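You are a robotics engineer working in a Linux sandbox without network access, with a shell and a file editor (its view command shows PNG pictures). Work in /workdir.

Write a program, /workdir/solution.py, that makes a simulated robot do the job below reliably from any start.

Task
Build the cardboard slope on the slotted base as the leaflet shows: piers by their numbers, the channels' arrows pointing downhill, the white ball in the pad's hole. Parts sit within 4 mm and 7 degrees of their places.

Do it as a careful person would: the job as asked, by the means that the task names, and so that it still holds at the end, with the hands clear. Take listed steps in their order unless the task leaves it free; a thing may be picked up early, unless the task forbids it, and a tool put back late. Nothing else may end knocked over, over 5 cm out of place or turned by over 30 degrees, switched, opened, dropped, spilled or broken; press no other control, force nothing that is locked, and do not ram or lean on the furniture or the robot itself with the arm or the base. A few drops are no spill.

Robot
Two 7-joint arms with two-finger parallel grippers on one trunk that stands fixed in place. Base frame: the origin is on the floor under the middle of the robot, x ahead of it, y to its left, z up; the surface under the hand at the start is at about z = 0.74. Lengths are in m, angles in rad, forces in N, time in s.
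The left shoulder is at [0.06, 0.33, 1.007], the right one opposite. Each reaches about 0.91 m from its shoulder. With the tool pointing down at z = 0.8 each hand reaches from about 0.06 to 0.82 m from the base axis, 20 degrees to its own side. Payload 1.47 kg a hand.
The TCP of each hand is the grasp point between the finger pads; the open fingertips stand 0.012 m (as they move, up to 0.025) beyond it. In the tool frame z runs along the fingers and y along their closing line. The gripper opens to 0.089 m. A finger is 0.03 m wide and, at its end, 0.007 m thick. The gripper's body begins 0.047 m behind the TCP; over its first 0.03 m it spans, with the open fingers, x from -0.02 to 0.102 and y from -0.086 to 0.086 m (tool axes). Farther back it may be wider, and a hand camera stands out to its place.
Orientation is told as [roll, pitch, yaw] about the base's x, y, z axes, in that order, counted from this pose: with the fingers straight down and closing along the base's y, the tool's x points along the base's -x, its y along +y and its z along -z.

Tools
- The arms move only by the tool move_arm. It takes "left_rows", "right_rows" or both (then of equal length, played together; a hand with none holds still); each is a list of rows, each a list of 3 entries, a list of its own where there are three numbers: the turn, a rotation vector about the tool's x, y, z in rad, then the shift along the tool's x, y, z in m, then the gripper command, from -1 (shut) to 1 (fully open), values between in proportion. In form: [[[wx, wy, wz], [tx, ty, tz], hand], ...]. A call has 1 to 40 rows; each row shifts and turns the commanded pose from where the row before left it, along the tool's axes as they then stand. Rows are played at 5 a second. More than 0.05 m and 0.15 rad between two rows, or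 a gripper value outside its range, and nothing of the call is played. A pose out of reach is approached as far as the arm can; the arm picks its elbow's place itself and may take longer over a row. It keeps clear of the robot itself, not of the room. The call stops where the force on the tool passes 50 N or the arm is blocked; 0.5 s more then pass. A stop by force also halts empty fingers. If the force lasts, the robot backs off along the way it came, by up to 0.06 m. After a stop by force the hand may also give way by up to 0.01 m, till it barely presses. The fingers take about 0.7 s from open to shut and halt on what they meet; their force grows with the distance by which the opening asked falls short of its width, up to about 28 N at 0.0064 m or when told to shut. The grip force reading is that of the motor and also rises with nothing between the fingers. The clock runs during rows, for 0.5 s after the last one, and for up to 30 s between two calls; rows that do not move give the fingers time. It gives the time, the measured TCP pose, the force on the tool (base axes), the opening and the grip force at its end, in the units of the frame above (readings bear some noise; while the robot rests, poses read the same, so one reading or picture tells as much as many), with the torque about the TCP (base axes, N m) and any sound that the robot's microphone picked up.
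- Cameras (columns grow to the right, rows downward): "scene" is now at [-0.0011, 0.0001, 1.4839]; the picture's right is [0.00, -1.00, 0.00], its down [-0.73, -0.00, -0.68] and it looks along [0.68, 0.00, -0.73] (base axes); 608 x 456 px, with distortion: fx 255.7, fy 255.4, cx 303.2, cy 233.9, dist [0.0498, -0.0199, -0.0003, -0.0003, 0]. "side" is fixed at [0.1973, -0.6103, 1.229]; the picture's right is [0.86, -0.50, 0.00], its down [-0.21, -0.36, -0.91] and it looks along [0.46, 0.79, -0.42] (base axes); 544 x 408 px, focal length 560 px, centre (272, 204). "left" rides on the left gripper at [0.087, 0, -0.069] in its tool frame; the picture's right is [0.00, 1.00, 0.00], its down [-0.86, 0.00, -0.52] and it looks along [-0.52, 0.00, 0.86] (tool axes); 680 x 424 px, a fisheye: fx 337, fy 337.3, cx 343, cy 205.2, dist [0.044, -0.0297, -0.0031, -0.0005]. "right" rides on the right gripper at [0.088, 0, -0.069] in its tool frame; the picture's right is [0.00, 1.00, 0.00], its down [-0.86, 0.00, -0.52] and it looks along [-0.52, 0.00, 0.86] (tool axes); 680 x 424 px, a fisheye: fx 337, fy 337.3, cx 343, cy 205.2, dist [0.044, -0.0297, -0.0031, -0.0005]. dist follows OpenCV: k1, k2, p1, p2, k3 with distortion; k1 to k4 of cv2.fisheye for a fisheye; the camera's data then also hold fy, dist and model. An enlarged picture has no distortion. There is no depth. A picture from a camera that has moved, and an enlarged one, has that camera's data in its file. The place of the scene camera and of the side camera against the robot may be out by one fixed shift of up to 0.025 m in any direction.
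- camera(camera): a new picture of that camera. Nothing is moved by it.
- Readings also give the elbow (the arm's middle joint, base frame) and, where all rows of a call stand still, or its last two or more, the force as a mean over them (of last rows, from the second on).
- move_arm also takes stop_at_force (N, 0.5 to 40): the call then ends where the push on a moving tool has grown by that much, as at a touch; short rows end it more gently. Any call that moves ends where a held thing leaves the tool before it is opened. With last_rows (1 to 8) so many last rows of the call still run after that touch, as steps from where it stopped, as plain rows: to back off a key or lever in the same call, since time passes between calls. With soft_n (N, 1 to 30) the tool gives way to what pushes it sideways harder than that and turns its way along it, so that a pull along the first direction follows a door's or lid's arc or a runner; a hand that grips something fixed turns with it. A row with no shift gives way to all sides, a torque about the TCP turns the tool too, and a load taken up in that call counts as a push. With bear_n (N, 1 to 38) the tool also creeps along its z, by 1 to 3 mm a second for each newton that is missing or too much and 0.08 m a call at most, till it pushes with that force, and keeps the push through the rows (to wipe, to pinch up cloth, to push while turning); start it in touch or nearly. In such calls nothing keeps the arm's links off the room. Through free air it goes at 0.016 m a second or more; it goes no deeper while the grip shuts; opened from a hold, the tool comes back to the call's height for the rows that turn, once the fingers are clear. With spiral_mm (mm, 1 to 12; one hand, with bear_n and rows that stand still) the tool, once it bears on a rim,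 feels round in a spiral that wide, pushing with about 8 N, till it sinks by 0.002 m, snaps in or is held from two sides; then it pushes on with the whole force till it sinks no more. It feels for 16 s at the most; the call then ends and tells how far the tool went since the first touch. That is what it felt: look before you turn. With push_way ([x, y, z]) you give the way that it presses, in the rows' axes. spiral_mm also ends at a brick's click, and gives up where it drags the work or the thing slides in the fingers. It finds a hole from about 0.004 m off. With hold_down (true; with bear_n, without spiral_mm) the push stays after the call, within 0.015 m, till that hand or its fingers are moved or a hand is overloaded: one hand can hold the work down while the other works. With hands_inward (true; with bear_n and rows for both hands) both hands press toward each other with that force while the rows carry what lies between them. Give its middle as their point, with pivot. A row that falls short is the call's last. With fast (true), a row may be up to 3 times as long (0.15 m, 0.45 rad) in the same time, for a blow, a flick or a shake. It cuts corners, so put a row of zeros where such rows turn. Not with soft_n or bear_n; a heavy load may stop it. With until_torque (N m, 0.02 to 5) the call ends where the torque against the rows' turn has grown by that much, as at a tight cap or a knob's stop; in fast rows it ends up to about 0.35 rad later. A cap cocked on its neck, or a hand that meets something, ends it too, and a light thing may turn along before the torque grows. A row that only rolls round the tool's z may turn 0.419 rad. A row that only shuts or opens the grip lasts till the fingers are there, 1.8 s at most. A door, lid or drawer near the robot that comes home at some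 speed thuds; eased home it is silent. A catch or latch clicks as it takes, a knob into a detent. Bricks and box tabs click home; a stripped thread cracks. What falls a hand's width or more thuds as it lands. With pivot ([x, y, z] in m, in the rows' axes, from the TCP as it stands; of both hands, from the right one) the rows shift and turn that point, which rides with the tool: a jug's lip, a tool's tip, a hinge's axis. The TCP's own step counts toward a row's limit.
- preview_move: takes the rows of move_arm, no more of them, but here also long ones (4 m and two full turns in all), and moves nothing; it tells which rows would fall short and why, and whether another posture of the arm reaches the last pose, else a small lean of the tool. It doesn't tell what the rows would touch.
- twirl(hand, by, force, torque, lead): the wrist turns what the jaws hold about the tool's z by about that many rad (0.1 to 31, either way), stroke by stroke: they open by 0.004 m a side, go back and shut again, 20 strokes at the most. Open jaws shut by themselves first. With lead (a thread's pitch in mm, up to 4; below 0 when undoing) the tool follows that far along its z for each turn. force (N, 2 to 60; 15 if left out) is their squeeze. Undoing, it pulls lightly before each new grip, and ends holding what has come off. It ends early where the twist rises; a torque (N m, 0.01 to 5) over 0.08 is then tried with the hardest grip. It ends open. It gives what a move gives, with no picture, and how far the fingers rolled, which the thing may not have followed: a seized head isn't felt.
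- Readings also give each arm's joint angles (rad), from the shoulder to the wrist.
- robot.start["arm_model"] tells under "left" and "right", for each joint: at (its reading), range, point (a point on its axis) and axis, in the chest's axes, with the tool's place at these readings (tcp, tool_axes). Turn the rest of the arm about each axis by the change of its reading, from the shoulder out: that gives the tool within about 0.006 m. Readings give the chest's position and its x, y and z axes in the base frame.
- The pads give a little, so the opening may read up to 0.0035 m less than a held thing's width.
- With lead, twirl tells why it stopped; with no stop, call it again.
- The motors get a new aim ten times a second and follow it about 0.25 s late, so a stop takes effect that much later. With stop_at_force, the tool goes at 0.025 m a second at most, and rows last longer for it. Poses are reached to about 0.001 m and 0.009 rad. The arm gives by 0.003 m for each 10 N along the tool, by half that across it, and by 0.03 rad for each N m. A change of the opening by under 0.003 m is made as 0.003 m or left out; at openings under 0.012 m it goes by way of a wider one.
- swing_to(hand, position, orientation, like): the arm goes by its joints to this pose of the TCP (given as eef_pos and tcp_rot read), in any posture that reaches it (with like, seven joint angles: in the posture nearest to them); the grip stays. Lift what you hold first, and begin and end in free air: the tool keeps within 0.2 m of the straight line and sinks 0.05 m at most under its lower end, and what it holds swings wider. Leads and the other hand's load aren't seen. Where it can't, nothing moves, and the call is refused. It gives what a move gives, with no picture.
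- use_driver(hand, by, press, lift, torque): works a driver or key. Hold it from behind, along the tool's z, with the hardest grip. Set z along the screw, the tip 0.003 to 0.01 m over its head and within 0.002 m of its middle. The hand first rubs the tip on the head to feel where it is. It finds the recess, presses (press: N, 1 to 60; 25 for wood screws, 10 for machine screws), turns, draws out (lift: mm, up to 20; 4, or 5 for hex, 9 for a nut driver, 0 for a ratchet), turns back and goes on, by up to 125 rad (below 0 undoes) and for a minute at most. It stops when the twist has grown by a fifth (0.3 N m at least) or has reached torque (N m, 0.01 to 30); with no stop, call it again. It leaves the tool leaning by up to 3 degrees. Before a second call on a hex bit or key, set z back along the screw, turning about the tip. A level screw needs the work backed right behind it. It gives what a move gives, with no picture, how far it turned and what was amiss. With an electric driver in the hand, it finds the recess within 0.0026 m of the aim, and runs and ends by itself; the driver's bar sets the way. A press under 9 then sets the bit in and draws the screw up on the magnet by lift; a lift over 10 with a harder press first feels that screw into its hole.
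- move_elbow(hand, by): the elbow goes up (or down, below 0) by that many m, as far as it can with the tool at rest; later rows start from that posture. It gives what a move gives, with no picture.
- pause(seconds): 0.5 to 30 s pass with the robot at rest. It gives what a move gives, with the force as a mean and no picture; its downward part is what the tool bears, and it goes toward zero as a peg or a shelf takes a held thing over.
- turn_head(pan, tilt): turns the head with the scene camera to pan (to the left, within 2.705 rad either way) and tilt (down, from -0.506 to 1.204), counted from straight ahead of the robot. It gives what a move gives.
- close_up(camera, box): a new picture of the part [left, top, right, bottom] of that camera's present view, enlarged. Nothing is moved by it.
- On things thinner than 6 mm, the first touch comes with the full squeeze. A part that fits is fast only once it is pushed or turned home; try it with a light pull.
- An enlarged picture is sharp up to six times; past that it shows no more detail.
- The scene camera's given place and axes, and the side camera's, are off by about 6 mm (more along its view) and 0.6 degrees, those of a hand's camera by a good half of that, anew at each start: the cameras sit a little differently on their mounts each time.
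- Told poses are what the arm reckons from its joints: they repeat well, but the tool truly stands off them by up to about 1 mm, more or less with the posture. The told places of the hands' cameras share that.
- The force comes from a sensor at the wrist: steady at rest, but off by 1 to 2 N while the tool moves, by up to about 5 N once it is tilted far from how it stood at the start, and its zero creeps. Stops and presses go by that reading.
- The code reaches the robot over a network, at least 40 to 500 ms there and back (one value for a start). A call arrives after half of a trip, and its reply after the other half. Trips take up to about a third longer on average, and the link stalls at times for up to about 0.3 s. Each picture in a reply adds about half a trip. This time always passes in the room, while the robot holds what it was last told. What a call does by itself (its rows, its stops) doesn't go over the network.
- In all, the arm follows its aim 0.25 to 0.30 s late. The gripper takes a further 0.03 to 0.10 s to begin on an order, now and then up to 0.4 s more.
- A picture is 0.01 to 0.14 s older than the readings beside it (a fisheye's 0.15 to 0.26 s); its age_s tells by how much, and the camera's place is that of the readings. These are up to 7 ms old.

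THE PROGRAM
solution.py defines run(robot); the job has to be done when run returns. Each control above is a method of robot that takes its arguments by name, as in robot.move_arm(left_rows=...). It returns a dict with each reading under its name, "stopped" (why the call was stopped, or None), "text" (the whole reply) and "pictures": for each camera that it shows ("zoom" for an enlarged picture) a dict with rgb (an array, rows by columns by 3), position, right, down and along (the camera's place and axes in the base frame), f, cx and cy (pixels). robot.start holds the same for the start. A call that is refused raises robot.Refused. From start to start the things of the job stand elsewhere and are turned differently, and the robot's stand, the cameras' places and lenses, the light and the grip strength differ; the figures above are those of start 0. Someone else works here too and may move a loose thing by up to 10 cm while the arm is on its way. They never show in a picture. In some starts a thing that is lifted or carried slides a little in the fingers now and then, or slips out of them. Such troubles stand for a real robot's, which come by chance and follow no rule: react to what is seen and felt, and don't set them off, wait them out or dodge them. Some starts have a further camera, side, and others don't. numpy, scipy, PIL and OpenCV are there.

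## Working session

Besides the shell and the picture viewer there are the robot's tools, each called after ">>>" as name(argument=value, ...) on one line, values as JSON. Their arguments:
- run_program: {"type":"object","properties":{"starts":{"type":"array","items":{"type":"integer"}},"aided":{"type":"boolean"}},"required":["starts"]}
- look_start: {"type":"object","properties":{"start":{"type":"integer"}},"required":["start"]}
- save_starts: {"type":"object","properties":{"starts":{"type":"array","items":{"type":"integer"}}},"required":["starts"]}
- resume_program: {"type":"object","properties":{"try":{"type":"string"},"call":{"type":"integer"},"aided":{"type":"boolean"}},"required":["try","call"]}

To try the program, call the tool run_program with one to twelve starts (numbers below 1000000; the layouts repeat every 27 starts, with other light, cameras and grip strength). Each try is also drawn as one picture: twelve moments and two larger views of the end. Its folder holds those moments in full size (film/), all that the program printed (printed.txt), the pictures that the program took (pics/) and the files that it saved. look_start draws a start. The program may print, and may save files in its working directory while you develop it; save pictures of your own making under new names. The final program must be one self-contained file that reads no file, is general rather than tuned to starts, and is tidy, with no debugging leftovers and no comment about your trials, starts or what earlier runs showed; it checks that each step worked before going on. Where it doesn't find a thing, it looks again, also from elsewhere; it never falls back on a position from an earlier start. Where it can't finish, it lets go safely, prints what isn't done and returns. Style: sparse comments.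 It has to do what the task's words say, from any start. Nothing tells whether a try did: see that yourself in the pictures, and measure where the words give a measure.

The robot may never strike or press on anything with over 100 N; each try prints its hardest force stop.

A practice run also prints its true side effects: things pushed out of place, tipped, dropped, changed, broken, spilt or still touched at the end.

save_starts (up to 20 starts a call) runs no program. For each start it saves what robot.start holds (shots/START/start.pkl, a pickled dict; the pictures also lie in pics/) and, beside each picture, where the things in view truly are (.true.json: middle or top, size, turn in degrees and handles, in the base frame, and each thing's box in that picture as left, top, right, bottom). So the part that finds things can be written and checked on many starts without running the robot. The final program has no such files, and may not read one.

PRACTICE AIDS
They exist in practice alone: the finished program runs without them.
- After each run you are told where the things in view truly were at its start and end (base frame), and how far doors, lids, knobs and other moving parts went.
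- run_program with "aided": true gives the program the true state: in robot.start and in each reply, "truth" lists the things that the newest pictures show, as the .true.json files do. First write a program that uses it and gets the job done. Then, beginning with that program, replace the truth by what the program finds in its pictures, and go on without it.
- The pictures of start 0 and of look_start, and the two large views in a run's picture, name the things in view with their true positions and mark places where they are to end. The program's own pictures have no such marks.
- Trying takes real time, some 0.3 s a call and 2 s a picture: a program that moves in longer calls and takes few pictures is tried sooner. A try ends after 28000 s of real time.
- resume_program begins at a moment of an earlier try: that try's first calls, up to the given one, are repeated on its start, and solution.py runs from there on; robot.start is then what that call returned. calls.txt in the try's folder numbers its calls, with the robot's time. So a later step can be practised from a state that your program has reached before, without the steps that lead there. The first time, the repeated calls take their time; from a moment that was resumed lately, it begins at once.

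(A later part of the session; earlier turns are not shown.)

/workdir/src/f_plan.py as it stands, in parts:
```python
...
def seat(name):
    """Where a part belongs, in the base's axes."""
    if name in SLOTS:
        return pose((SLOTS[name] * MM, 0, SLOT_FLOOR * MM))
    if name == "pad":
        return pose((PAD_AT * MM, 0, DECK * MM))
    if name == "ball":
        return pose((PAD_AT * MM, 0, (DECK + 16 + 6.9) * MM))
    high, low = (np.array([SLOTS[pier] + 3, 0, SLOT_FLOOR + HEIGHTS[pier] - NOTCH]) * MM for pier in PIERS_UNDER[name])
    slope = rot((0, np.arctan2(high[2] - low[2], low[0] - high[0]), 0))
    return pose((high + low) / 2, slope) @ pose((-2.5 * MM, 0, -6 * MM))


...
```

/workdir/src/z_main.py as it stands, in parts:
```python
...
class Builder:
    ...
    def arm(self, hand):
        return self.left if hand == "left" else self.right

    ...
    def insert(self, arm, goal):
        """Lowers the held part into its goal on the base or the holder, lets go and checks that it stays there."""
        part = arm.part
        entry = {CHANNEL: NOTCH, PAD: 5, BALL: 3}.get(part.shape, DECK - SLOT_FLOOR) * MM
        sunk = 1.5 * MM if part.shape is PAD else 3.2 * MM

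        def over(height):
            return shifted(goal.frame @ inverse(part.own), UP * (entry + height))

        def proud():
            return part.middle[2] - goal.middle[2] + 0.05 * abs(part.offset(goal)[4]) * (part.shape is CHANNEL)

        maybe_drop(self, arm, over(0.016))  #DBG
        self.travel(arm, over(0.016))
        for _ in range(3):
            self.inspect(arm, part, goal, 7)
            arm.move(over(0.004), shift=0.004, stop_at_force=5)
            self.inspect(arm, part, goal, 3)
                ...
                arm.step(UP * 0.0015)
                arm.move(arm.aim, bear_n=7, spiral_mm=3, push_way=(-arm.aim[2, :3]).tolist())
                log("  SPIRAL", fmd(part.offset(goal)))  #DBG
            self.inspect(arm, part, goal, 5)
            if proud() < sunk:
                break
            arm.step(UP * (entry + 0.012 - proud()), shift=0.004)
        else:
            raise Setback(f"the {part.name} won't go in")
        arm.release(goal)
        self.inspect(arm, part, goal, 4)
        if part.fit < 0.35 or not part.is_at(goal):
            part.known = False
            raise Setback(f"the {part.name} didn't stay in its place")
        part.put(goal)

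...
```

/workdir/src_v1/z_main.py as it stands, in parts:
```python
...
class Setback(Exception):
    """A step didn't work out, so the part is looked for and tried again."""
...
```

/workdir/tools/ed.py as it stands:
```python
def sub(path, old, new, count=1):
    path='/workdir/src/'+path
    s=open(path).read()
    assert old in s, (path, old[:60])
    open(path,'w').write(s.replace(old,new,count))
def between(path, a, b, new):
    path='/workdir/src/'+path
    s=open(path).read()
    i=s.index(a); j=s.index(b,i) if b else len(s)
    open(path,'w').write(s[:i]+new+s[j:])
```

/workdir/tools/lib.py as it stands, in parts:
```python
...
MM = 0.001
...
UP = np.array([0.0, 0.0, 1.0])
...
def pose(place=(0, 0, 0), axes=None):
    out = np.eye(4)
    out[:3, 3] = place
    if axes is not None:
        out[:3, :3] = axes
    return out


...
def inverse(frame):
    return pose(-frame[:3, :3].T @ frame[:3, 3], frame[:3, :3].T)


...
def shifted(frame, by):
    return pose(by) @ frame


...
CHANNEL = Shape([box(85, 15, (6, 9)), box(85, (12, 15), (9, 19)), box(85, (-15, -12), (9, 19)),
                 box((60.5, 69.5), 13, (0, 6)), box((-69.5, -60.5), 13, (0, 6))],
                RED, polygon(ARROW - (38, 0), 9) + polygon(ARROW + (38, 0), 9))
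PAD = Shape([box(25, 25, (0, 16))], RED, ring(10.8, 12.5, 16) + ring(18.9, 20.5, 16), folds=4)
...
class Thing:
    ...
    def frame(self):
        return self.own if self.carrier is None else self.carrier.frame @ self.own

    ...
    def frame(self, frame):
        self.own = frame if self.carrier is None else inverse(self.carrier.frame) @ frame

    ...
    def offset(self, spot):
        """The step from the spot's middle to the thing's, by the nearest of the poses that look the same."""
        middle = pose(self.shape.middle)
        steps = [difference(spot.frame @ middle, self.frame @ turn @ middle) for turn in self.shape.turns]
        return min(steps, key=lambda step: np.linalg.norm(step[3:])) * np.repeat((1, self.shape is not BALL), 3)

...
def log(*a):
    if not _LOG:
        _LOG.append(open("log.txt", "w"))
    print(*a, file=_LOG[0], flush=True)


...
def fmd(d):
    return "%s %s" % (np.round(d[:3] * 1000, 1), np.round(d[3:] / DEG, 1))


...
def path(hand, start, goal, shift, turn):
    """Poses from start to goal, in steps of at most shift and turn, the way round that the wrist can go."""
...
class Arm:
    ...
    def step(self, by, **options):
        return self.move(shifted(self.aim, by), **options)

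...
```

>>> run_program(starts=[86,87,88,89,90,91,92,93,94,95,96,97])

```text
start 86: the program ran to its end; ended at 457 s after 246 calls; force stops 0; side effects: none; picture: runs/044_start86/film.png
truly, at the start (base frame, m): card pier middle [0.67, 0.253, 0.798], turned -99.0 degrees; card pier middle [0.689, 0.372, 0.79], turned -99.0 degrees; card pier middle [0.664, 0.214, 0.776], turned -99.0 degrees; card pier middle [0.683, 0.332, 0.769], turned -99.0 degrees; card backstop middle [0.677, 0.293, 0.776], turned -99.0 degrees; card channel middle [0.647, -0.129, 0.749], turned -108.0 degrees; card channel middle [0.724, -0.068, 0.749], turned 94.0 degrees; target pad middle [0.534, -0.26, 0.748], turned -160.0 degrees; white ball middle [0.81, -0.191, 0.749], turned -112.0 degrees; metal spacer middle [0.576, -0.348, 0.76], turned -90.0 degrees; orange ball middle [0.532, -0.372, 0.755], turned 90.0 degrees; metal spacer middle [0.624, -0.348, 0.76], turned -90.0 degrees; metal spacer middle [0.576, -0.396, 0.76], turned -90.0 degrees; orange ball middle [0.532, -0.42, 0.755], turned 90.0 degrees; ball rest middle [0.724, -0.215, 0.745], turned -90.0 degrees; metal spacer middle [0.624, -0.396, 0.76], turned -90.0 degrees
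truly, at the end (base frame, m): card pier middle [0.559, 0.25, 0.798], turned -90.0 degrees; card pier middle [0.559, 0.14, 0.79], turned -90.0 degrees; card pier middle [0.559, 0.09, 0.776], turned -90.0 degrees; card pier middle [0.559, -0.02, 0.769], turned -90.0 degrees; card backstop middle [0.559, -0.105, 0.776], turned -90.0 degrees; card channel middle [0.558, 0.193, 0.836], turned -90.0 degrees; card channel middle [0.559, 0.034, 0.793], turned -90.0 degrees; target pad middle [0.559, -0.067, 0.766], turned -180.0 degrees; white ball middle [0.559, -0.067, 0.781], turned 151.0 degrees; metal spacer middle [0.576, -0.348, 0.76], turned -90.0 degrees; metal spacer middle [0.624, -0.348, 0.76], turned -90.0 degrees; orange ball middle [0.532, -0.372, 0.755], turned 90.0 degrees; metal spacer middle [0.576, -0.396, 0.76], turned -90.0 degrees; metal spacer middle [0.624, -0.396, 0.76], turned -90.0 degrees; orange ball middle [0.532, -0.42, 0.755], turned 90.0 degrees; metal spacer middle [0.576, -0.444, 0.76], turned -90.0 degrees
The slope is built.

start 87: the program ran to its end; ended at 445 s after 258 calls; force stops 0; side effects: none; picture: runs/044_start87/film.png
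truly, at the start (base frame, m): card pier middle [0.71, 0.206, 0.798], turned -79.0 degrees; card pier middle [0.687, 0.324, 0.79], turned -79.0 degrees; card pier middle [0.717, 0.167, 0.776], turned -79.0 degrees; card pier middle [0.695, 0.285, 0.769], turned -79.0 degrees; card backstop middle [0.702, 0.246, 0.776], turned -79.0 degrees; card channel middle [0.671, -0.061, 0.749], turned 93.0 degrees; card channel middle [0.728, -0.142, 0.749], turned -92.0 degrees; target pad middle [0.639, -0.254, 0.748], turned 70.0 degrees; white ball middle [0.576, -0.243, 0.749], turned -68.0 degrees; metal spacer middle [0.576, -0.398, 0.76], turned -90.0 degrees; orange ball middle [0.532, -0.422, 0.755], turned 90.0 degrees; ball rest middle [0.724, -0.265, 0.745], turned -90.0 degrees; metal spacer middle [0.624, -0.398, 0.76], turned -90.0 degrees
truly, at the end (base frame, m): card pier middle [0.559, 0.2, 0.798], turned -90.0 degrees; card pier middle [0.559, 0.09, 0.79], turned -90.0 degrees; card pier middle [0.559, 0.04, 0.776], turned -90.0 degrees; card pier middle [0.559, -0.07, 0.769], turned -90.0 degrees; card backstop middle [0.559, -0.155, 0.776], turned -90.0 degrees; card channel middle [0.559, -0.015, 0.793], turned -90.0 degrees; card channel middle [0.56, 0.144, 0.836], turned -91.0 degrees; target pad middle [0.559, -0.119, 0.766], turned 90.0 degrees; white ball middle [0.559, -0.119, 0.781], turned -65.0 degrees; metal spacer middle [0.576, -0.398, 0.76], turned -90.0 degrees; metal spacer middle [0.624, -0.398, 0.76], turned -90.0 degrees; orange ball middle [0.532, -0.422, 0.755], turned 90.0 degrees; metal spacer middle [0.576, -0.446, 0.76], turned -90.0 degrees; metal spacer middle [0.624, -0.446, 0.76], turned -90.0 degrees; orange ball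 middle [0.532, -0.47, 0.755], turned 90.0 degrees; metal spacer middle [0.576, -0.494, 0.76], turned -90.0 degrees
The slope is built.

start 88: the program ran to its end; ended at 422 s after 253 calls; force stops 0; side effects: none; picture: runs/044_start88/film.png
truly, at the start (base frame, m): card pier middle [0.696, 0.078, 0.798], turned -77.0 degrees; card pier middle [0.669, 0.195, 0.79], turned -77.0 degrees; card pier middle [0.705, 0.039, 0.776], turned -77.0 degrees; card pier middle [0.678, 0.156, 0.769], turned -77.0 degrees; card backstop middle [0.687, 0.117, 0.776], turned -77.0 degrees; card channel middle [0.658, -0.122, 0.749], turned -95.0 degrees; card channel middle [0.719, -0.14, 0.749], turned -85.0 degrees; target pad middle [0.567, -0.233, 0.748], turned -158.0 degrees; white ball middle [0.644, -0.287, 0.749], turned -15.0 degrees; pier holder middle [0.687, 0.117, 0.749], turned -77.0 degrees; orange ball middle [0.532, -0.422, 0.755], turned 90.0 degrees; metal spacer middle [0.576, -0.398, 0.76], turned -90.0 degrees; metal spacer middle [0.624, -0.398, 0.76], turned -90.0 degrees; metal spacer middle [0.576, -0.446, 0.76], turned -90.0 degrees; orange ball middle [0.532, -0.47, 0.755], turned 90.0 degrees; metal spacer middle [0.624, -0.446, 0.76], turned -90.0 degrees
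truly, at the end (base frame, m): card pier middle [0.559, 0.2, 0.798], turned -90.0 degrees; card pier middle [0.559, 0.09, 0.79], turned -90.0 degrees; card pier middle [0.559, 0.04, 0.776], turned -90.0 degrees; card pier middle [0.559, -0.07, 0.769], turned -90.0 degrees; card backstop middle [0.559, -0.155, 0.776], turned -90.0 degrees; card channel middle [0.559, 0.144, 0.836], turned -90.0 degrees; card channel middle [0.56, -0.015, 0.793], turned -90.0 degrees; target pad middle [0.56, -0.117, 0.766], turned -180.0 degrees; white ball middle [0.56, -0.117, 0.781], turned -5.0 degrees; metal spacer middle [0.576, -0.398, 0.76], turned -90.0 degrees; metal spacer middle [0.624, -0.398, 0.76], turned -90.0 degrees; orange ball middle [0.532, -0.422, 0.755], turned 90.0 degrees; metal spacer middle [0.576, -0.446, 0.76], turned -90.0 degrees; metal spacer middle [0.624, -0.446, 0.76], turned -90.0 degrees; orange ball middle [0.532, -0.47, 0.755], turned 90.0 degrees; metal spacer middle [0.576, -0.494, 0.76], turned -90.0 degrees
The slope is built.

start 89: the program ran to its end; ended at 494 s after 241 calls; force stops 0; side effects: none; picture: runs/044_start89/film.png
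truly, at the start (base frame, m): card pier middle [0.723, 0.274, 0.798], turned -73.0 degrees; card pier middle [0.687, 0.389, 0.79], turned -73.0 degrees; card pier middle [0.735, 0.236, 0.776], turned -73.0 degrees; card pier middle [0.699, 0.35, 0.769], turned -73.0 degrees; card backstop middle [0.711, 0.312, 0.776], turned -73.0 degrees; card channel middle [0.67, -0.129, 0.749], turned -91.0 degrees; card channel middle [0.743, -0.04, 0.749], turned -104.0 degrees; target pad middle [0.571, -0.231, 0.748], turned 155.0 degrees; white ball middle [0.716, -0.285, 0.749], turned -173.0 degrees; orange ball middle [0.582, -0.372, 0.755], turned 90.0 degrees; metal spacer middle [0.626, -0.348, 0.76], turned -90.0 degrees; orange ball middle [0.582, -0.42, 0.755], turned 90.0 degrees; metal spacer middle [0.626, -0.396, 0.76], turned -90.0 degrees; metal spacer middle [0.674, -0.348, 0.76], turned -90.0 degrees; metal spacer middle [0.674, -0.396, 0.76], turned -90.0 degrees; peg board middle [0.629, -0.42, 0.749], turned -90.0 degrees
truly, at the end (base frame, m): card pier middle [0.609, 0.25, 0.798], turned -90.0 degrees; card pier middle [0.609, 0.14, 0.79], turned -90.0 degrees; card pier middle [0.609, 0.09, 0.776], turned -91.0 degrees; card pier middle [0.609, -0.02, 0.769], turned -90.0 degrees; card backstop middle [0.609, -0.105, 0.776], turned -90.0 degrees; card channel middle [0.609, 0.034, 0.793], turned -90.0 degrees; card channel middle [0.609, 0.194, 0.836], turned -90.0 degrees; target pad middle [0.609, -0.067, 0.766], turned -180.0 degrees; white ball middle [0.609, -0.067, 0.781], turned -174.0 degrees; metal spacer middle [0.626, -0.348, 0.76], turned -90.0 degrees; orange ball middle [0.582, -0.372, 0.755], turned 90.0 degrees; metal spacer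 middle [0.626, -0.396, 0.76], turned -90.0 degrees; metal spacer middle [0.674, -0.348, 0.76], turned -90.0 degrees; orange ball middle [0.582, -0.42, 0.755], turned 90.0 degrees; metal spacer middle [0.674, -0.396, 0.76], turned -90.0 degrees; metal spacer middle [0.626, -0.444, 0.76], turned -90.0 degrees
The slope is built.

start 90: the program ran to its end; ended at 617 s after 323 calls; force stops 0; side effects: none; picture: runs/044_start90/film.png
truly, at the start (base frame, m): card pier middle [0.675, 0.196, 0.798], turned -110.0 degrees; card pier middle [0.716, 0.309, 0.79], turned -110.0 degrees; card pier middle [0.662, 0.159, 0.776], turned -110.0 degrees; card pier middle [0.703, 0.272, 0.769], turned -110.0 degrees; card backstop middle [0.689, 0.234, 0.776], turned -110.0 degrees; card channel middle [0.646, -0.029, 0.749], turned -93.0 degrees; card channel middle [0.721, -0.019, 0.749], turned -83.0 degrees; target pad middle [0.601, -0.172, 0.748], turned 135.0 degrees; white ball middle [0.763, -0.226, 0.749], turned -73.0 degrees; tower base middle [0.569, -0.645, 0.851], turned -90.0 degrees; metal spacer middle [0.576, -0.442, 0.76], turned -90.0 degrees; orange ball middle [0.532, -0.37, 0.755], turned 90.0 degrees; metal spacer middle [0.576, -0.394, 0.76], turned -90.0 degrees; metal spacer middle [0.624, -0.442, 0.76], turned -90.0 degrees; orange ball middle [0.532, -0.322, 0.755], turned 90.0 degrees; metal spacer middle [0.576, -0.346, 0.76], turned -90.0 degrees
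truly, at the end (base frame, m): card pier middle [0.559, 0.3, 0.798], turned -90.0 degrees; card pier middle [0.559, 0.19, 0.79], turned -90.0 degrees; card pier middle [0.559, 0.14, 0.776], turned -90.0 degrees; card pier middle [0.559, 0.03, 0.769], turned -90.0 degrees; card backstop middle [0.559, -0.055, 0.776], turned -90.0 degrees; card channel middle [0.559, 0.083, 0.793], turned -90.0 degrees; card channel middle [0.559, 0.243, 0.836], turned -90.0 degrees; target pad middle [0.56, -0.018, 0.766], turned 180.0 degrees; white ball middle [0.56, -0.018, 0.781], turned -116.0 degrees; metal spacer middle [0.576, -0.298, 0.76], turned -90.0 degrees; metal spacer middle [0.624, -0.298, 0.76], turned -90.0 degrees; orange ball middle [0.532, -0.322, 0.755], turned 90.0 degrees; metal spacer middle [0.576, -0.346, 0.76], turned -90.0 degrees; metal spacer middle [0.624, -0.346, 0.76], turned -90.0 degrees; orange ball middle [0.532, -0.37, 0.755], turned 90.0 degrees; metal spacer middle [0.576, -0.394, 0.76], turned -90.0 degrees
Trying again: the pier 3 slipped from the fingers
Trying again: the left arm was stopped: stopped in row 2 (left hand): the held thing left the tool; the commanded pose is now the measured one
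Trying again: the pier 4 slipped from the fingers
Trying again: the pad slipped from the fingers
Trying again: the upper channel slipped from the fingers
The slope is built.

start 91: the program ran to its end; ended at 772 s after 416 calls; force stops 0; side effects: none; picture: runs/044_start91/film.png
truly, at the start (base frame, m): card pier middle [0.693, 0.177, 0.798], turned -92.0 degrees; card pier middle [0.697, 0.297, 0.79], turned -92.0 degrees; card pier middle [0.692, 0.137, 0.776], turned -92.0 degrees; card pier middle [0.696, 0.257, 0.769], turned -92.0 degrees; card backstop middle [0.695, 0.217, 0.776], turned -92.0 degrees; card channel middle [0.637, -0.108, 0.749], turned -112.0 degrees; card channel middle [0.722, -0.132, 0.749], turned -91.0 degrees; target pad middle [0.538, -0.295, 0.748], turned -7.0 degrees; white ball middle [0.772, -0.207, 0.749], turned 25.0 degrees; metal spacer middle [0.576, -0.398, 0.76], turned -90.0 degrees; pier holder middle [0.695, 0.217, 0.749], turned -92.0 degrees; orange ball middle [0.532, -0.422, 0.755], turned 90.0 degrees; metal spacer middle [0.624, -0.398, 0.76], turned -90.0 degrees; metal spacer middle [0.576, -0.446, 0.76], turned -90.0 degrees; ball rest middle [0.724, -0.265, 0.745], turned -90.0 degrees; orange ball middle [0.532, -0.47, 0.755], turned 90.0 degrees
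truly, at the end (base frame, m): card pier middle [0.559, 0.198, 0.798], turned -90.0 degrees; card pier middle [0.559, 0.089, 0.79], turned -90.0 degrees; card pier middle [0.559, 0.04, 0.776], turned -90.0 degrees; card pier middle [0.559, -0.07, 0.769], turned -90.0 degrees; card backstop middle [0.559, -0.155, 0.776], turned -90.0 degrees; card channel middle [0.559, 0.142, 0.836], turned -90.0 degrees; card channel middle [0.559, -0.015, 0.793], turned -90.0 degrees; target pad middle [0.558, -0.118, 0.766], turned 0.0 degrees; white ball middle [0.558, -0.118, 0.781], turned -23.0 degrees; metal spacer middle [0.576, -0.398, 0.76], turned -90.0 degrees; metal spacer middle [0.624, -0.398, 0.76], turned -90.0 degrees; orange ball middle [0.532, -0.422, 0.755], turned 90.0 degrees; metal spacer middle [0.576, -0.446, 0.76], turned -90.0 degrees; metal spacer middle [0.624, -0.446, 0.76], turned -90.0 degrees; orange ball middle [0.532, -0.47, 0.755], turned 90.0 degrees; metal spacer middle [0.576, -0.494, 0.76], turned -90.0 degrees
Trying again: the pad slipped from the fingers
Trying again: the pad isn't where it was
Trying again: the backstop slipped from the fingers
Trying again: the backstop slipped from the fingers
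Trying again: the backstop slipped from the fingers
Trying again: the lower channel isn't where it was
The slope is built.

start 92: the program ran to its end; ended at 452 s after 234 calls; force stops 0; side effects: none; picture: runs/044_start92/film.png
truly, at the start (base frame, m): card pier middle [0.652, 0.165, 0.798], turned -104.0 degrees; card pier middle [0.681, 0.281, 0.79], turned -104.0 degrees; card pier middle [0.642, 0.126, 0.776], turned -104.0 degrees; card pier middle [0.671, 0.242, 0.769], turned -104.0 degrees; card backstop middle [0.661, 0.204, 0.776], turned -104.0 degrees; card channel middle [0.656, -0.015, 0.749], turned 70.0 degrees; card channel middle [0.729, -0.12, 0.749], turned -91.0 degrees; target pad middle [0.563, -0.287, 0.748], turned 50.0 degrees; white ball middle [0.812, -0.187, 0.749], turned 146.0 degrees; pier holder middle [0.661, 0.204, 0.749], turned -104.0 degrees
truly, at the end (base frame, m): card pier middle [0.559, 0.2, 0.798], turned -90.0 degrees; card pier middle [0.559, 0.09, 0.79], turned -91.0 degrees; card pier middle [0.559, 0.04, 0.776], turned -90.0 degrees; card pier middle [0.559, -0.071, 0.769], turned -90.0 degrees; card backstop middle [0.559, -0.155, 0.776], turned -90.0 degrees; card channel middle [0.559, 0.145, 0.836], turned -90.0 degrees; card channel middle [0.559, -0.017, 0.793], turned -90.0 degrees; target pad middle [0.559, -0.118, 0.766], turned 89.0 degrees; white ball middle [0.559, -0.118, 0.781], turned 33.0 degrees; metal spacer middle [0.576, -0.398, 0.76], turned -90.0 degrees; metal spacer middle [0.624, -0.398, 0.76], turned -90.0 degrees; orange ball middle [0.532, -0.422, 0.755], turned 90.0 degrees; metal spacer middle [0.576, -0.446, 0.76], turned -90.0 degrees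; metal spacer middle [0.624, -0.446, 0.76], turned -90.0 degrees; orange ball middle [0.532, -0.47, 0.755], turned 90.0 degrees; metal spacer middle [0.576, -0.494, 0.76], turned -90.0 degrees
The slope is built.

start 93: the program ran to its end; ended at 443 s after 237 calls; force stops 0; side effects: none; picture: runs/044_start93/film.png
truly, at the start (base frame, m): card pier middle [0.654, 0.136, 0.798], turned -108.0 degrees; card pier middle [0.691, 0.25, 0.79], turned -108.0 degrees; card pier middle [0.641, 0.098, 0.776], turned -108.0 degrees; card pier middle [0.679, 0.212, 0.769], turned -108.0 degrees; card backstop middle [0.666, 0.174, 0.776], turned -108.0 degrees; card channel middle [0.674, -0.073, 0.749], turned 92.0 degrees; card channel middle [0.729, -0.12, 0.749], turned -91.0 degrees; target pad middle [0.626, -0.307, 0.748], turned 4.0 degrees; white ball middle [0.831, -0.296, 0.749], turned 63.0 degrees; metal spacer middle [0.576, -0.398, 0.76], turned -90.0 degrees; orange ball middle [0.532, -0.422, 0.755], turned 90.0 degrees; metal spacer middle [0.624, -0.398, 0.76], turned -90.0 degrees; metal spacer middle [0.576, -0.446, 0.76], turned -90.0 degrees; ball rest middle [0.723, -0.296, 0.745], turned -97.0 degrees; orange ball middle [0.532, -0.47, 0.755], turned 90.0 degrees
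truly, at the end (base frame, m): card pier middle [0.559, 0.2, 0.798], turned -90.0 degrees; card pier middle [0.559, 0.09, 0.79], turned -90.0 degrees; card pier middle [0.559, 0.04, 0.776], turned -90.0 degrees; card pier middle [0.559, -0.07, 0.769], turned -90.0 degrees; card backstop middle [0.56, -0.155, 0.776], turned -90.0 degrees; card channel middle [0.559, -0.015, 0.793], turned -90.0 degrees; card channel middle [0.559, 0.144, 0.836], turned -90.0 degrees; target pad middle [0.558, -0.117, 0.766], turned 0.0 degrees; white ball middle [0.558, -0.117, 0.781], turned -11.0 degrees; metal spacer middle [0.576, -0.398, 0.76], turned -90.0 degrees; metal spacer middle [0.624, -0.398, 0.76], turned -90.0 degrees; orange ball middle [0.532, -0.422, 0.755], turned 90.0 degrees; metal spacer middle [0.576, -0.446, 0.76], turned -90.0 degrees; metal spacer middle [0.624, -0.446, 0.76], turned -90.0 degrees; orange ball middle [0.532, -0.47, 0.755], turned 90.0 degrees; metal spacer middle [0.576, -0.494, 0.76], turned -90.0 degrees
The slope is built.

start 94: the program ran to its end; ended at 442 s after 260 calls; force stops 0; side effects: none; picture: runs/044_start94/film.png
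truly, at the start (base frame, m): card pier middle [0.654, 0.211, 0.798], turned -81.0 degrees; card pier middle [0.636, 0.33, 0.79], turned -81.0 degrees; card pier middle [0.66, 0.172, 0.776], turned -81.0 degrees; card pier middle [0.642, 0.29, 0.769], turned -81.0 degrees; card backstop middle [0.648, 0.251, 0.776], turned -81.0 degrees; card channel middle [0.641, -0.085, 0.749], turned -105.0 degrees; card channel middle [0.726, -0.114, 0.749], turned -95.0 degrees; target pad middle [0.567, -0.282, 0.748], turned 74.0 degrees; white ball middle [0.664, -0.295, 0.749], turned -18.0 degrees; metal spacer middle [0.576, -0.398, 0.76], turned -90.0 degrees; pier holder middle [0.648, 0.251, 0.749], turned -81.0 degrees; orange ball middle [0.532, -0.422, 0.755], turned 90.0 degrees; ball rest middle [0.724, -0.265, 0.745], turned -90.0 degrees; metal spacer middle [0.624, -0.398, 0.76], turned -90.0 degrees; metal spacer middle [0.576, -0.446, 0.76], turned -90.0 degrees; orange ball middle [0.532, -0.47, 0.755], turned 90.0 degrees
truly, at the end (base frame, m): card pier middle [0.559, 0.2, 0.798], turned -90.0 degrees; card pier middle [0.559, 0.09, 0.79], turned -90.0 degrees; card pier middle [0.559, 0.04, 0.776], turned -90.0 degrees; card pier middle [0.559, -0.07, 0.769], turned -90.0 degrees; card backstop middle [0.559, -0.155, 0.776], turned -90.0 degrees; card channel middle [0.56, 0.145, 0.836], turned -90.0 degrees; card channel middle [0.559, -0.016, 0.793], turned -90.0 degrees; target pad middle [0.559, -0.117, 0.766], turned 90.0 degrees; white ball middle [0.559, -0.117, 0.781], turned -7.0 degrees; metal spacer middle [0.576, -0.398, 0.76], turned -90.0 degrees; metal spacer middle [0.624, -0.398, 0.76], turned -90.0 degrees; orange ball middle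 [0.532, -0.422, 0.755], turned 90.0 degrees; metal spacer middle [0.576, -0.446, 0.76], turned -90.0 degrees; metal spacer middle [0.624, -0.446, 0.76], turned -90.0 degrees; orange ball middle [0.532, -0.47, 0.755], turned 90.0 degrees; metal spacer middle [0.576, -0.494, 0.76], turned -90.0 degrees
The slope is built.

start 95: the program ran to its end; ended at 396 s after 244 calls; force stops 0; side effects: none; picture: runs/044_start95/film.png
truly, at the start (base frame, m): card pier middle [0.655, 0.157, 0.798], turned -86.0 degrees; card pier middle [0.647, 0.277, 0.79], turned -86.0 degrees; card pier middle [0.658, 0.118, 0.776], turned -86.0 degrees; card pier middle [0.65, 0.237, 0.769], turned -86.0 degrees; card backstop middle [0.653, 0.197, 0.776], turned -86.0 degrees; card channel middle [0.653, -0.085, 0.749], turned 113.0 degrees; card channel middle [0.751, -0.157, 0.749], turned -92.0 degrees; target pad middle [0.492, -0.192, 0.748], turned -13.0 degrees; white ball middle [0.654, -0.349, 0.749], turned -35.0 degrees; pier holder middle [0.653, 0.197, 0.749], turned -86.0 degrees; metal spacer middle [0.576, -0.448, 0.76], turned -90.0 degrees; orange ball middle [0.532, -0.472, 0.755], turned 90.0 degrees; metal spacer middle [0.624, -0.448, 0.76], turned -90.0 degrees; metal spacer middle [0.576, -0.496, 0.76], turned -90.0 degrees; orange ball middle [0.532, -0.52, 0.755], turned 90.0 degrees; ball rest middle [0.724, -0.315, 0.745], turned -90.0 degrees
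truly, at the end (base frame, m): card pier middle [0.559, 0.15, 0.798], turned -90.0 degrees; card pier middle [0.559, 0.04, 0.79], turned -90.0 degrees; card pier middle [0.559, -0.01, 0.776], turned -90.0 degrees; card pier middle [0.559, -0.119, 0.769], turned -90.0 degrees; card backstop middle [0.559, -0.205, 0.776], turned -90.0 degrees; card channel middle [0.558, 0.094, 0.836], turned -90.0 degrees; card channel middle [0.559, -0.067, 0.793], turned -90.0 degrees; target pad middle [0.56, -0.168, 0.766], turned -90.0 degrees; white ball middle [0.56, -0.168, 0.781], turned -23.0 degrees; metal spacer middle [0.576, -0.448, 0.76], turned -90.0 degrees; metal spacer middle [0.624, -0.448, 0.76], turned -90.0 degrees; orange ball middle [0.532, -0.472, 0.755], turned 90.0 degrees; metal spacer middle [0.576, -0.496, 0.76], turned -90.0 degrees; metal spacer middle [0.624, -0.496, 0.76], turned -90.0 degrees; orange ball middle [0.532, -0.52, 0.755], turned 90.0 degrees; metal spacer middle [0.576, -0.544, 0.76], turned -90.0 degrees
The slope is built.

start 96: the program ran to its end; ended at 450 s after 256 calls; force stops 0; side effects: none; picture: runs/044_start96/film.png
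truly, at the start (base frame, m): card pier middle [0.668, 0.265, 0.798], turned -76.0 degrees; card pier middle [0.638, 0.381, 0.79], turned -76.0 degrees; card pier middle [0.678, 0.226, 0.776], turned -76.0 degrees; card pier middle [0.648, 0.343, 0.769], turned -76.0 degrees; card backstop middle [0.658, 0.304, 0.776], turned -76.0 degrees; card channel middle [0.625, -0.121, 0.749], turned -116.0 degrees; card channel middle [0.726, -0.045, 0.749], turned -77.0 degrees; target pad middle [0.507, -0.166, 0.748], turned -63.0 degrees; white ball middle [0.801, -0.202, 0.749], turned -117.0 degrees; pier holder middle [0.658, 0.304, 0.749], turned -76.0 degrees
truly, at the end (base frame, m): card pier middle [0.559, 0.25, 0.798], turned -90.0 degrees; card pier middle [0.559, 0.14, 0.79], turned -90.0 degrees; card pier middle [0.559, 0.09, 0.776], turned -90.0 degrees; card pier middle [0.559, -0.02, 0.769], turned -90.0 degrees; card backstop middle [0.559, -0.105, 0.776], turned -90.0 degrees; card channel middle [0.559, 0.034, 0.793], turned -90.0 degrees; card channel middle [0.56, 0.192, 0.836], turned -90.0 degrees; target pad middle [0.559, -0.068, 0.766], turned 1.0 degrees; white ball middle [0.559, -0.068, 0.781], turned 165.0 degrees; metal spacer middle [0.576, -0.348, 0.76], turned -90.0 degrees; metal spacer middle [0.624, -0.348, 0.76], turned -90.0 degrees; orange ball middle [0.532, -0.372, 0.755], turned 90.0 degrees; metal spacer middle [0.576, -0.396, 0.76], turned -90.0 degrees; metal spacer middle [0.624, -0.396, 0.76], turned -90.0 degrees; orange ball middle [0.532, -0.42, 0.755], turned 90.0 degrees; metal spacer middle [0.576, -0.444, 0.76], turned -90.0 degrees
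Trying again: the pier 1 slipped from the fingers
Trying again: the left arm was stopped: stopped in row 2 (left hand): the held thing left the tool; the commanded pose is now the measured one
Trying again: the lower channel isn't where it was
The slope is built.

start 97: the program ran to its end; ended at 405 s after 239 calls; force stops 0; side effects: none; picture: runs/044_start97/film.png
truly, at the start (base frame, m): card pier middle [0.652, 0.235, 0.798], turned -71.0 degrees; card pier middle [0.613, 0.349, 0.79], turned -71.0 degrees; card pier middle [0.664, 0.197, 0.776], turned -71.0 degrees; card pier middle [0.626, 0.311, 0.769], turned -71.0 degrees; card backstop middle [0.639, 0.273, 0.776], turned -71.0 degrees; card channel middle [0.658, -0.07, 0.749], turned -87.0 degrees; card channel middle [0.729, -0.092, 0.749], turned -89.0 degrees; target pad middle [0.514, -0.247, 0.748], turned 170.0 degrees; white ball middle [0.802, -0.24, 0.749], turned -48.0 degrees; pier holder middle [0.639, 0.273, 0.749], turned -71.0 degrees
truly, at the end (base frame, m): card pier middle [0.559, 0.2, 0.798], turned -90.0 degrees; card pier middle [0.559, 0.09, 0.79], turned -90.0 degrees; card pier middle [0.559, 0.039, 0.776], turned -90.0 degrees; card pier middle [0.559, -0.07, 0.769], turned -90.0 degrees; card backstop middle [0.559, -0.155, 0.776], turned -90.0 degrees; card channel middle [0.559, 0.142, 0.836], turned -90.0 degrees; card channel middle [0.559, -0.016, 0.793], turned -91.0 degrees; target pad middle [0.559, -0.117, 0.766], turned 179.0 degrees; white ball middle [0.559, -0.117, 0.781], turned -150.0 degrees; metal spacer middle [0.576, -0.398, 0.76], turned -90.0 degrees; metal spacer middle [0.624, -0.398, 0.76], turned -90.0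 degrees; orange ball middle [0.532, -0.422, 0.755], turned 90.0 degrees; metal spacer middle [0.576, -0.446, 0.76], turned -90.0 degrees; metal spacer middle [0.624, -0.446, 0.76], turned -90.0 degrees; orange ball middle [0.532, -0.47, 0.755], turned 90.0 degrees; metal spacer middle [0.576, -0.494, 0.76], turned -90.0 degrees
The slope is built.
```

```bash
cd /workdir; cp solution.py final_v1.py; cat > tools/chan.py <<'E'
import re,glob,sys,numpy as np
def vec(s): return np.array(s.split(),float)
rows=[]
for r in sys.argv[1:]:
  for d in sorted(glob.glob('/workdir/runs/%s_*'%r)):
    cur=None; recs={}
    for l in open(d+'/log.txt'):
        m=re.match(r'== (.*?) (left|right) .* to (\w+)',l)
        if m:
            cur=m.group(1) if 'channel' in m.group(1) and m.group(3)=='base' else None
            if cur: recs[cur]=dict(run=d.split('/')[-1],name=cur[:2],hand=m.group(2)[0],ins=[],sp=0)
        m=re.match(r'  (ready|down|SPIRAL) \[([^\]]*)\]',l)
        if m and cur:
            v=vec(m.group(2)); recs[cur][m.group(1)]=v[0]+v[2]*0.146
            if m.group(1)!='ready': recs[cur]['z']=v[2]
            if m.group(1)=='SPIRAL': recs[cur]['sp']=1
        m=re.match(r'  inspect .* channel .* dev \[([^\]]*)\].* vs truth \[([^\]]*)\]',l)
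        if m and cur: recs[cur]['ins'].append((vec(m.group(1)),vec(m.group(2))))
        m=re.match(r'  review (.*? channel) [\d.]+ \[([^\]]*)\].* vs truth \[([^\]]*)\]',l)
        if m and m.group(1) in recs: recs[m.group(1)]['rev']=vec(m.group(2))[0]
    rows+=list(recs.values())
A=[]
for r in rows:
    if 'rev' not in r or 'down' not in r: continue
    a=[r['ready'],r.get('SPIRAL',r['down']),r['ins'][-1][0][0],r['rev'],r['z']]; A.append(a+[r['name']=='up'])
    if '-v' in sys.argv or r['rev']>1.5: print(r['run'],r['name'],r['hand'],r['sp'],np.round(a,1))
A=np.array(A)
for k in (0,1): print('upper' if k else 'lower',(A[:,5]==k).sum(),'ready,down,after,review,z',A[A[:,5]==k,:5].mean(0).round(2),A[A[:,5]==k,:5].std(0).round(2))
print(np.corrcoef(A[:,:5].T).round(2))
E
python tools/chan.py 039 040 042 043
```

```text
039_start40 lo r 1 [-0.4  2.   1.1  1.7  1.7]
039_start44 lo r 0 [0.5 0.6 0.7 2.2 1.4]
039_start47 lo r 0 [ 0.3 -1.2  1.5  2.3  0.6]
040_start60 lo r 0 [-0.3 -0.7  1.8  2.1 -0.4]
040_start78 lo r 0 [-0.5 -0.1 -0.2  1.6  0.4]
042_start62 lo r 0 [ 0.1 -0.5  0.8  1.6 -0. ]
042_start68 up r 0 [ 0.  -1.4  1.5  2.3 -0.8]
042_start73 lo r 0 [ 0.4 -0.1  0.8  1.8  0.7]
043_start74 lo r 0 [0.3 0.2 0.3 1.6 0.2]
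lower 48 ready,down,after,review,z [-0.   -0.2  -0.19  0.6   0.54] [0.37 0.67 0.82 0.82 0.61]
upper 48 ready,down,after,review,z [-0.01 -0.52 -0.41 -0.28  0.55] [0.32 0.67 0.71 0.79 0.55]
[[ 1.    0.27  0.38  0.3   0.03]
 [ 0.27  1.    0.21  0.24  0.03]
 [ 0.38  0.21  1.    0.76 -0.09]
 [ 0.3   0.24  0.76  1.   -0.04]
 [ 0.03  0.03 -0.09 -0.04  1.  ]]
```

```bash
cd /workdir; python - <<'E'
import sys; sys.path.insert(0,'tools')
from ed import *
sub('f_plan.py','pose((-2.5 * MM, 0, -6 * MM))','pose((-3.2 * MM, 0, -6 * MM))')
sub('z_main.py','''        sunk = 1.5 * MM if part.shape is PAD else 3.2 * MM

        def over(height):
            return shifted(goal.frame @ inverse(part.own), UP * (entry + height))
''','''        sunk = 1.5 * MM if part.shape is PAD else 3.2 * MM
        downhill = goal.frame[:3, 0] * (part.shape is CHANNEL)

        def over(height):
            return shifted(goal.frame @ inverse(part.own), UP * (entry + height) + downhill * 0.8 * MM)
''')
sub('z_main.py','''            raise Setback(f"the {part.name} won't go in")
''','''            raise Setback(f"the {part.name} won't go in")
        if part.shape is CHANNEL:
            # Its cleats go in best a little downhill; it is centred with its weight off the piers.
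            arm.step(UP * 1.5 * MM)
            arm.step(np.round(downhill * np.dot(downhill, goal.middle - part.middle) / MM) * MM, stop_at_force=3)
            log("  centred", fmd(part.offset(goal)))  #DBG
''')
E
python tools/build.py; grep -n "def insert" -A48 src/z_main.py | grep -v DBG
```

```text
305:    def insert(self, arm, goal):
306-        """Lowers the held part into its goal on the base or the holder, lets go and checks that it stays there."""
307-        part = arm.part
308-        entry = {CHANNEL: NOTCH, PAD: 5, BALL: 3}.get(part.shape, DECK - SLOT_FLOOR) * MM
309-        sunk = 1.5 * MM if part.shape is PAD else 3.2 * MM
310-        downhill = goal.frame[:3, 0] * (part.shape is CHANNEL)
311-
312-        def over(height):
313-            return shifted(goal.frame @ inverse(part.own), UP * (entry + height) + downhill * 0.8 * MM)
314-
315-        def proud():
316-            return part.middle[2] - goal.middle[2] + 0.05 * abs(part.offset(goal)[4]) * (part.shape is CHANNEL)
317-
319-        self.travel(arm, over(0.016))
320-        for _ in range(3):
321-            self.inspect(arm, part, goal, 7)
322-            arm.move(over(0.004), shift=0.004, stop_at_force=5)
323-            self.inspect(arm, part, goal, 3)
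324-            arm.settle(over(0.003), part.own[:3, 3])
326-            arm.step(-UP * (entry + 0.006), shift=0.001, stop_at_force=4)
328-            if proud() < sunk:
329-                break
330-            if part.shape is not BALL:
331-                arm.step(UP * 0.0015)
332-                arm.move(arm.aim, bear_n=7, spiral_mm=3, push_way=(-arm.aim[2, :3]).tolist())
334-            self.inspect(arm, part, goal, 5)
335-            if proud() < sunk:
336-                break
337-            arm.step(UP * (entry + 0.012 - proud()), shift=0.004)
338-        else:
339-            raise Setback(f"the {part.name} won't go in")
340-        if part.shape is CHANNEL:
341-            # Its cleats go in best a little downhill; it is centred with its weight off the piers.
342-            arm.step(UP * 1.5 * MM)
343-            arm.step(np.round(downhill * np.dot(downhill, goal.middle - part.middle) / MM) * MM, stop_at_force=3)
345-        arm.release(goal)
346-        self.inspect(arm, part, goal, 4)
347-        if part.fit < 0.35 or not part.is_at(goal):
348-            part.known = False
349-            raise Setback(f"the {part.name} didn't stay in its place")
350-        part.put(goal)
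351-
352-    def set_down(self, arm, spot, known):
353-        """Takes the held part over a spot, lowers it till it touches and lets go."""
```

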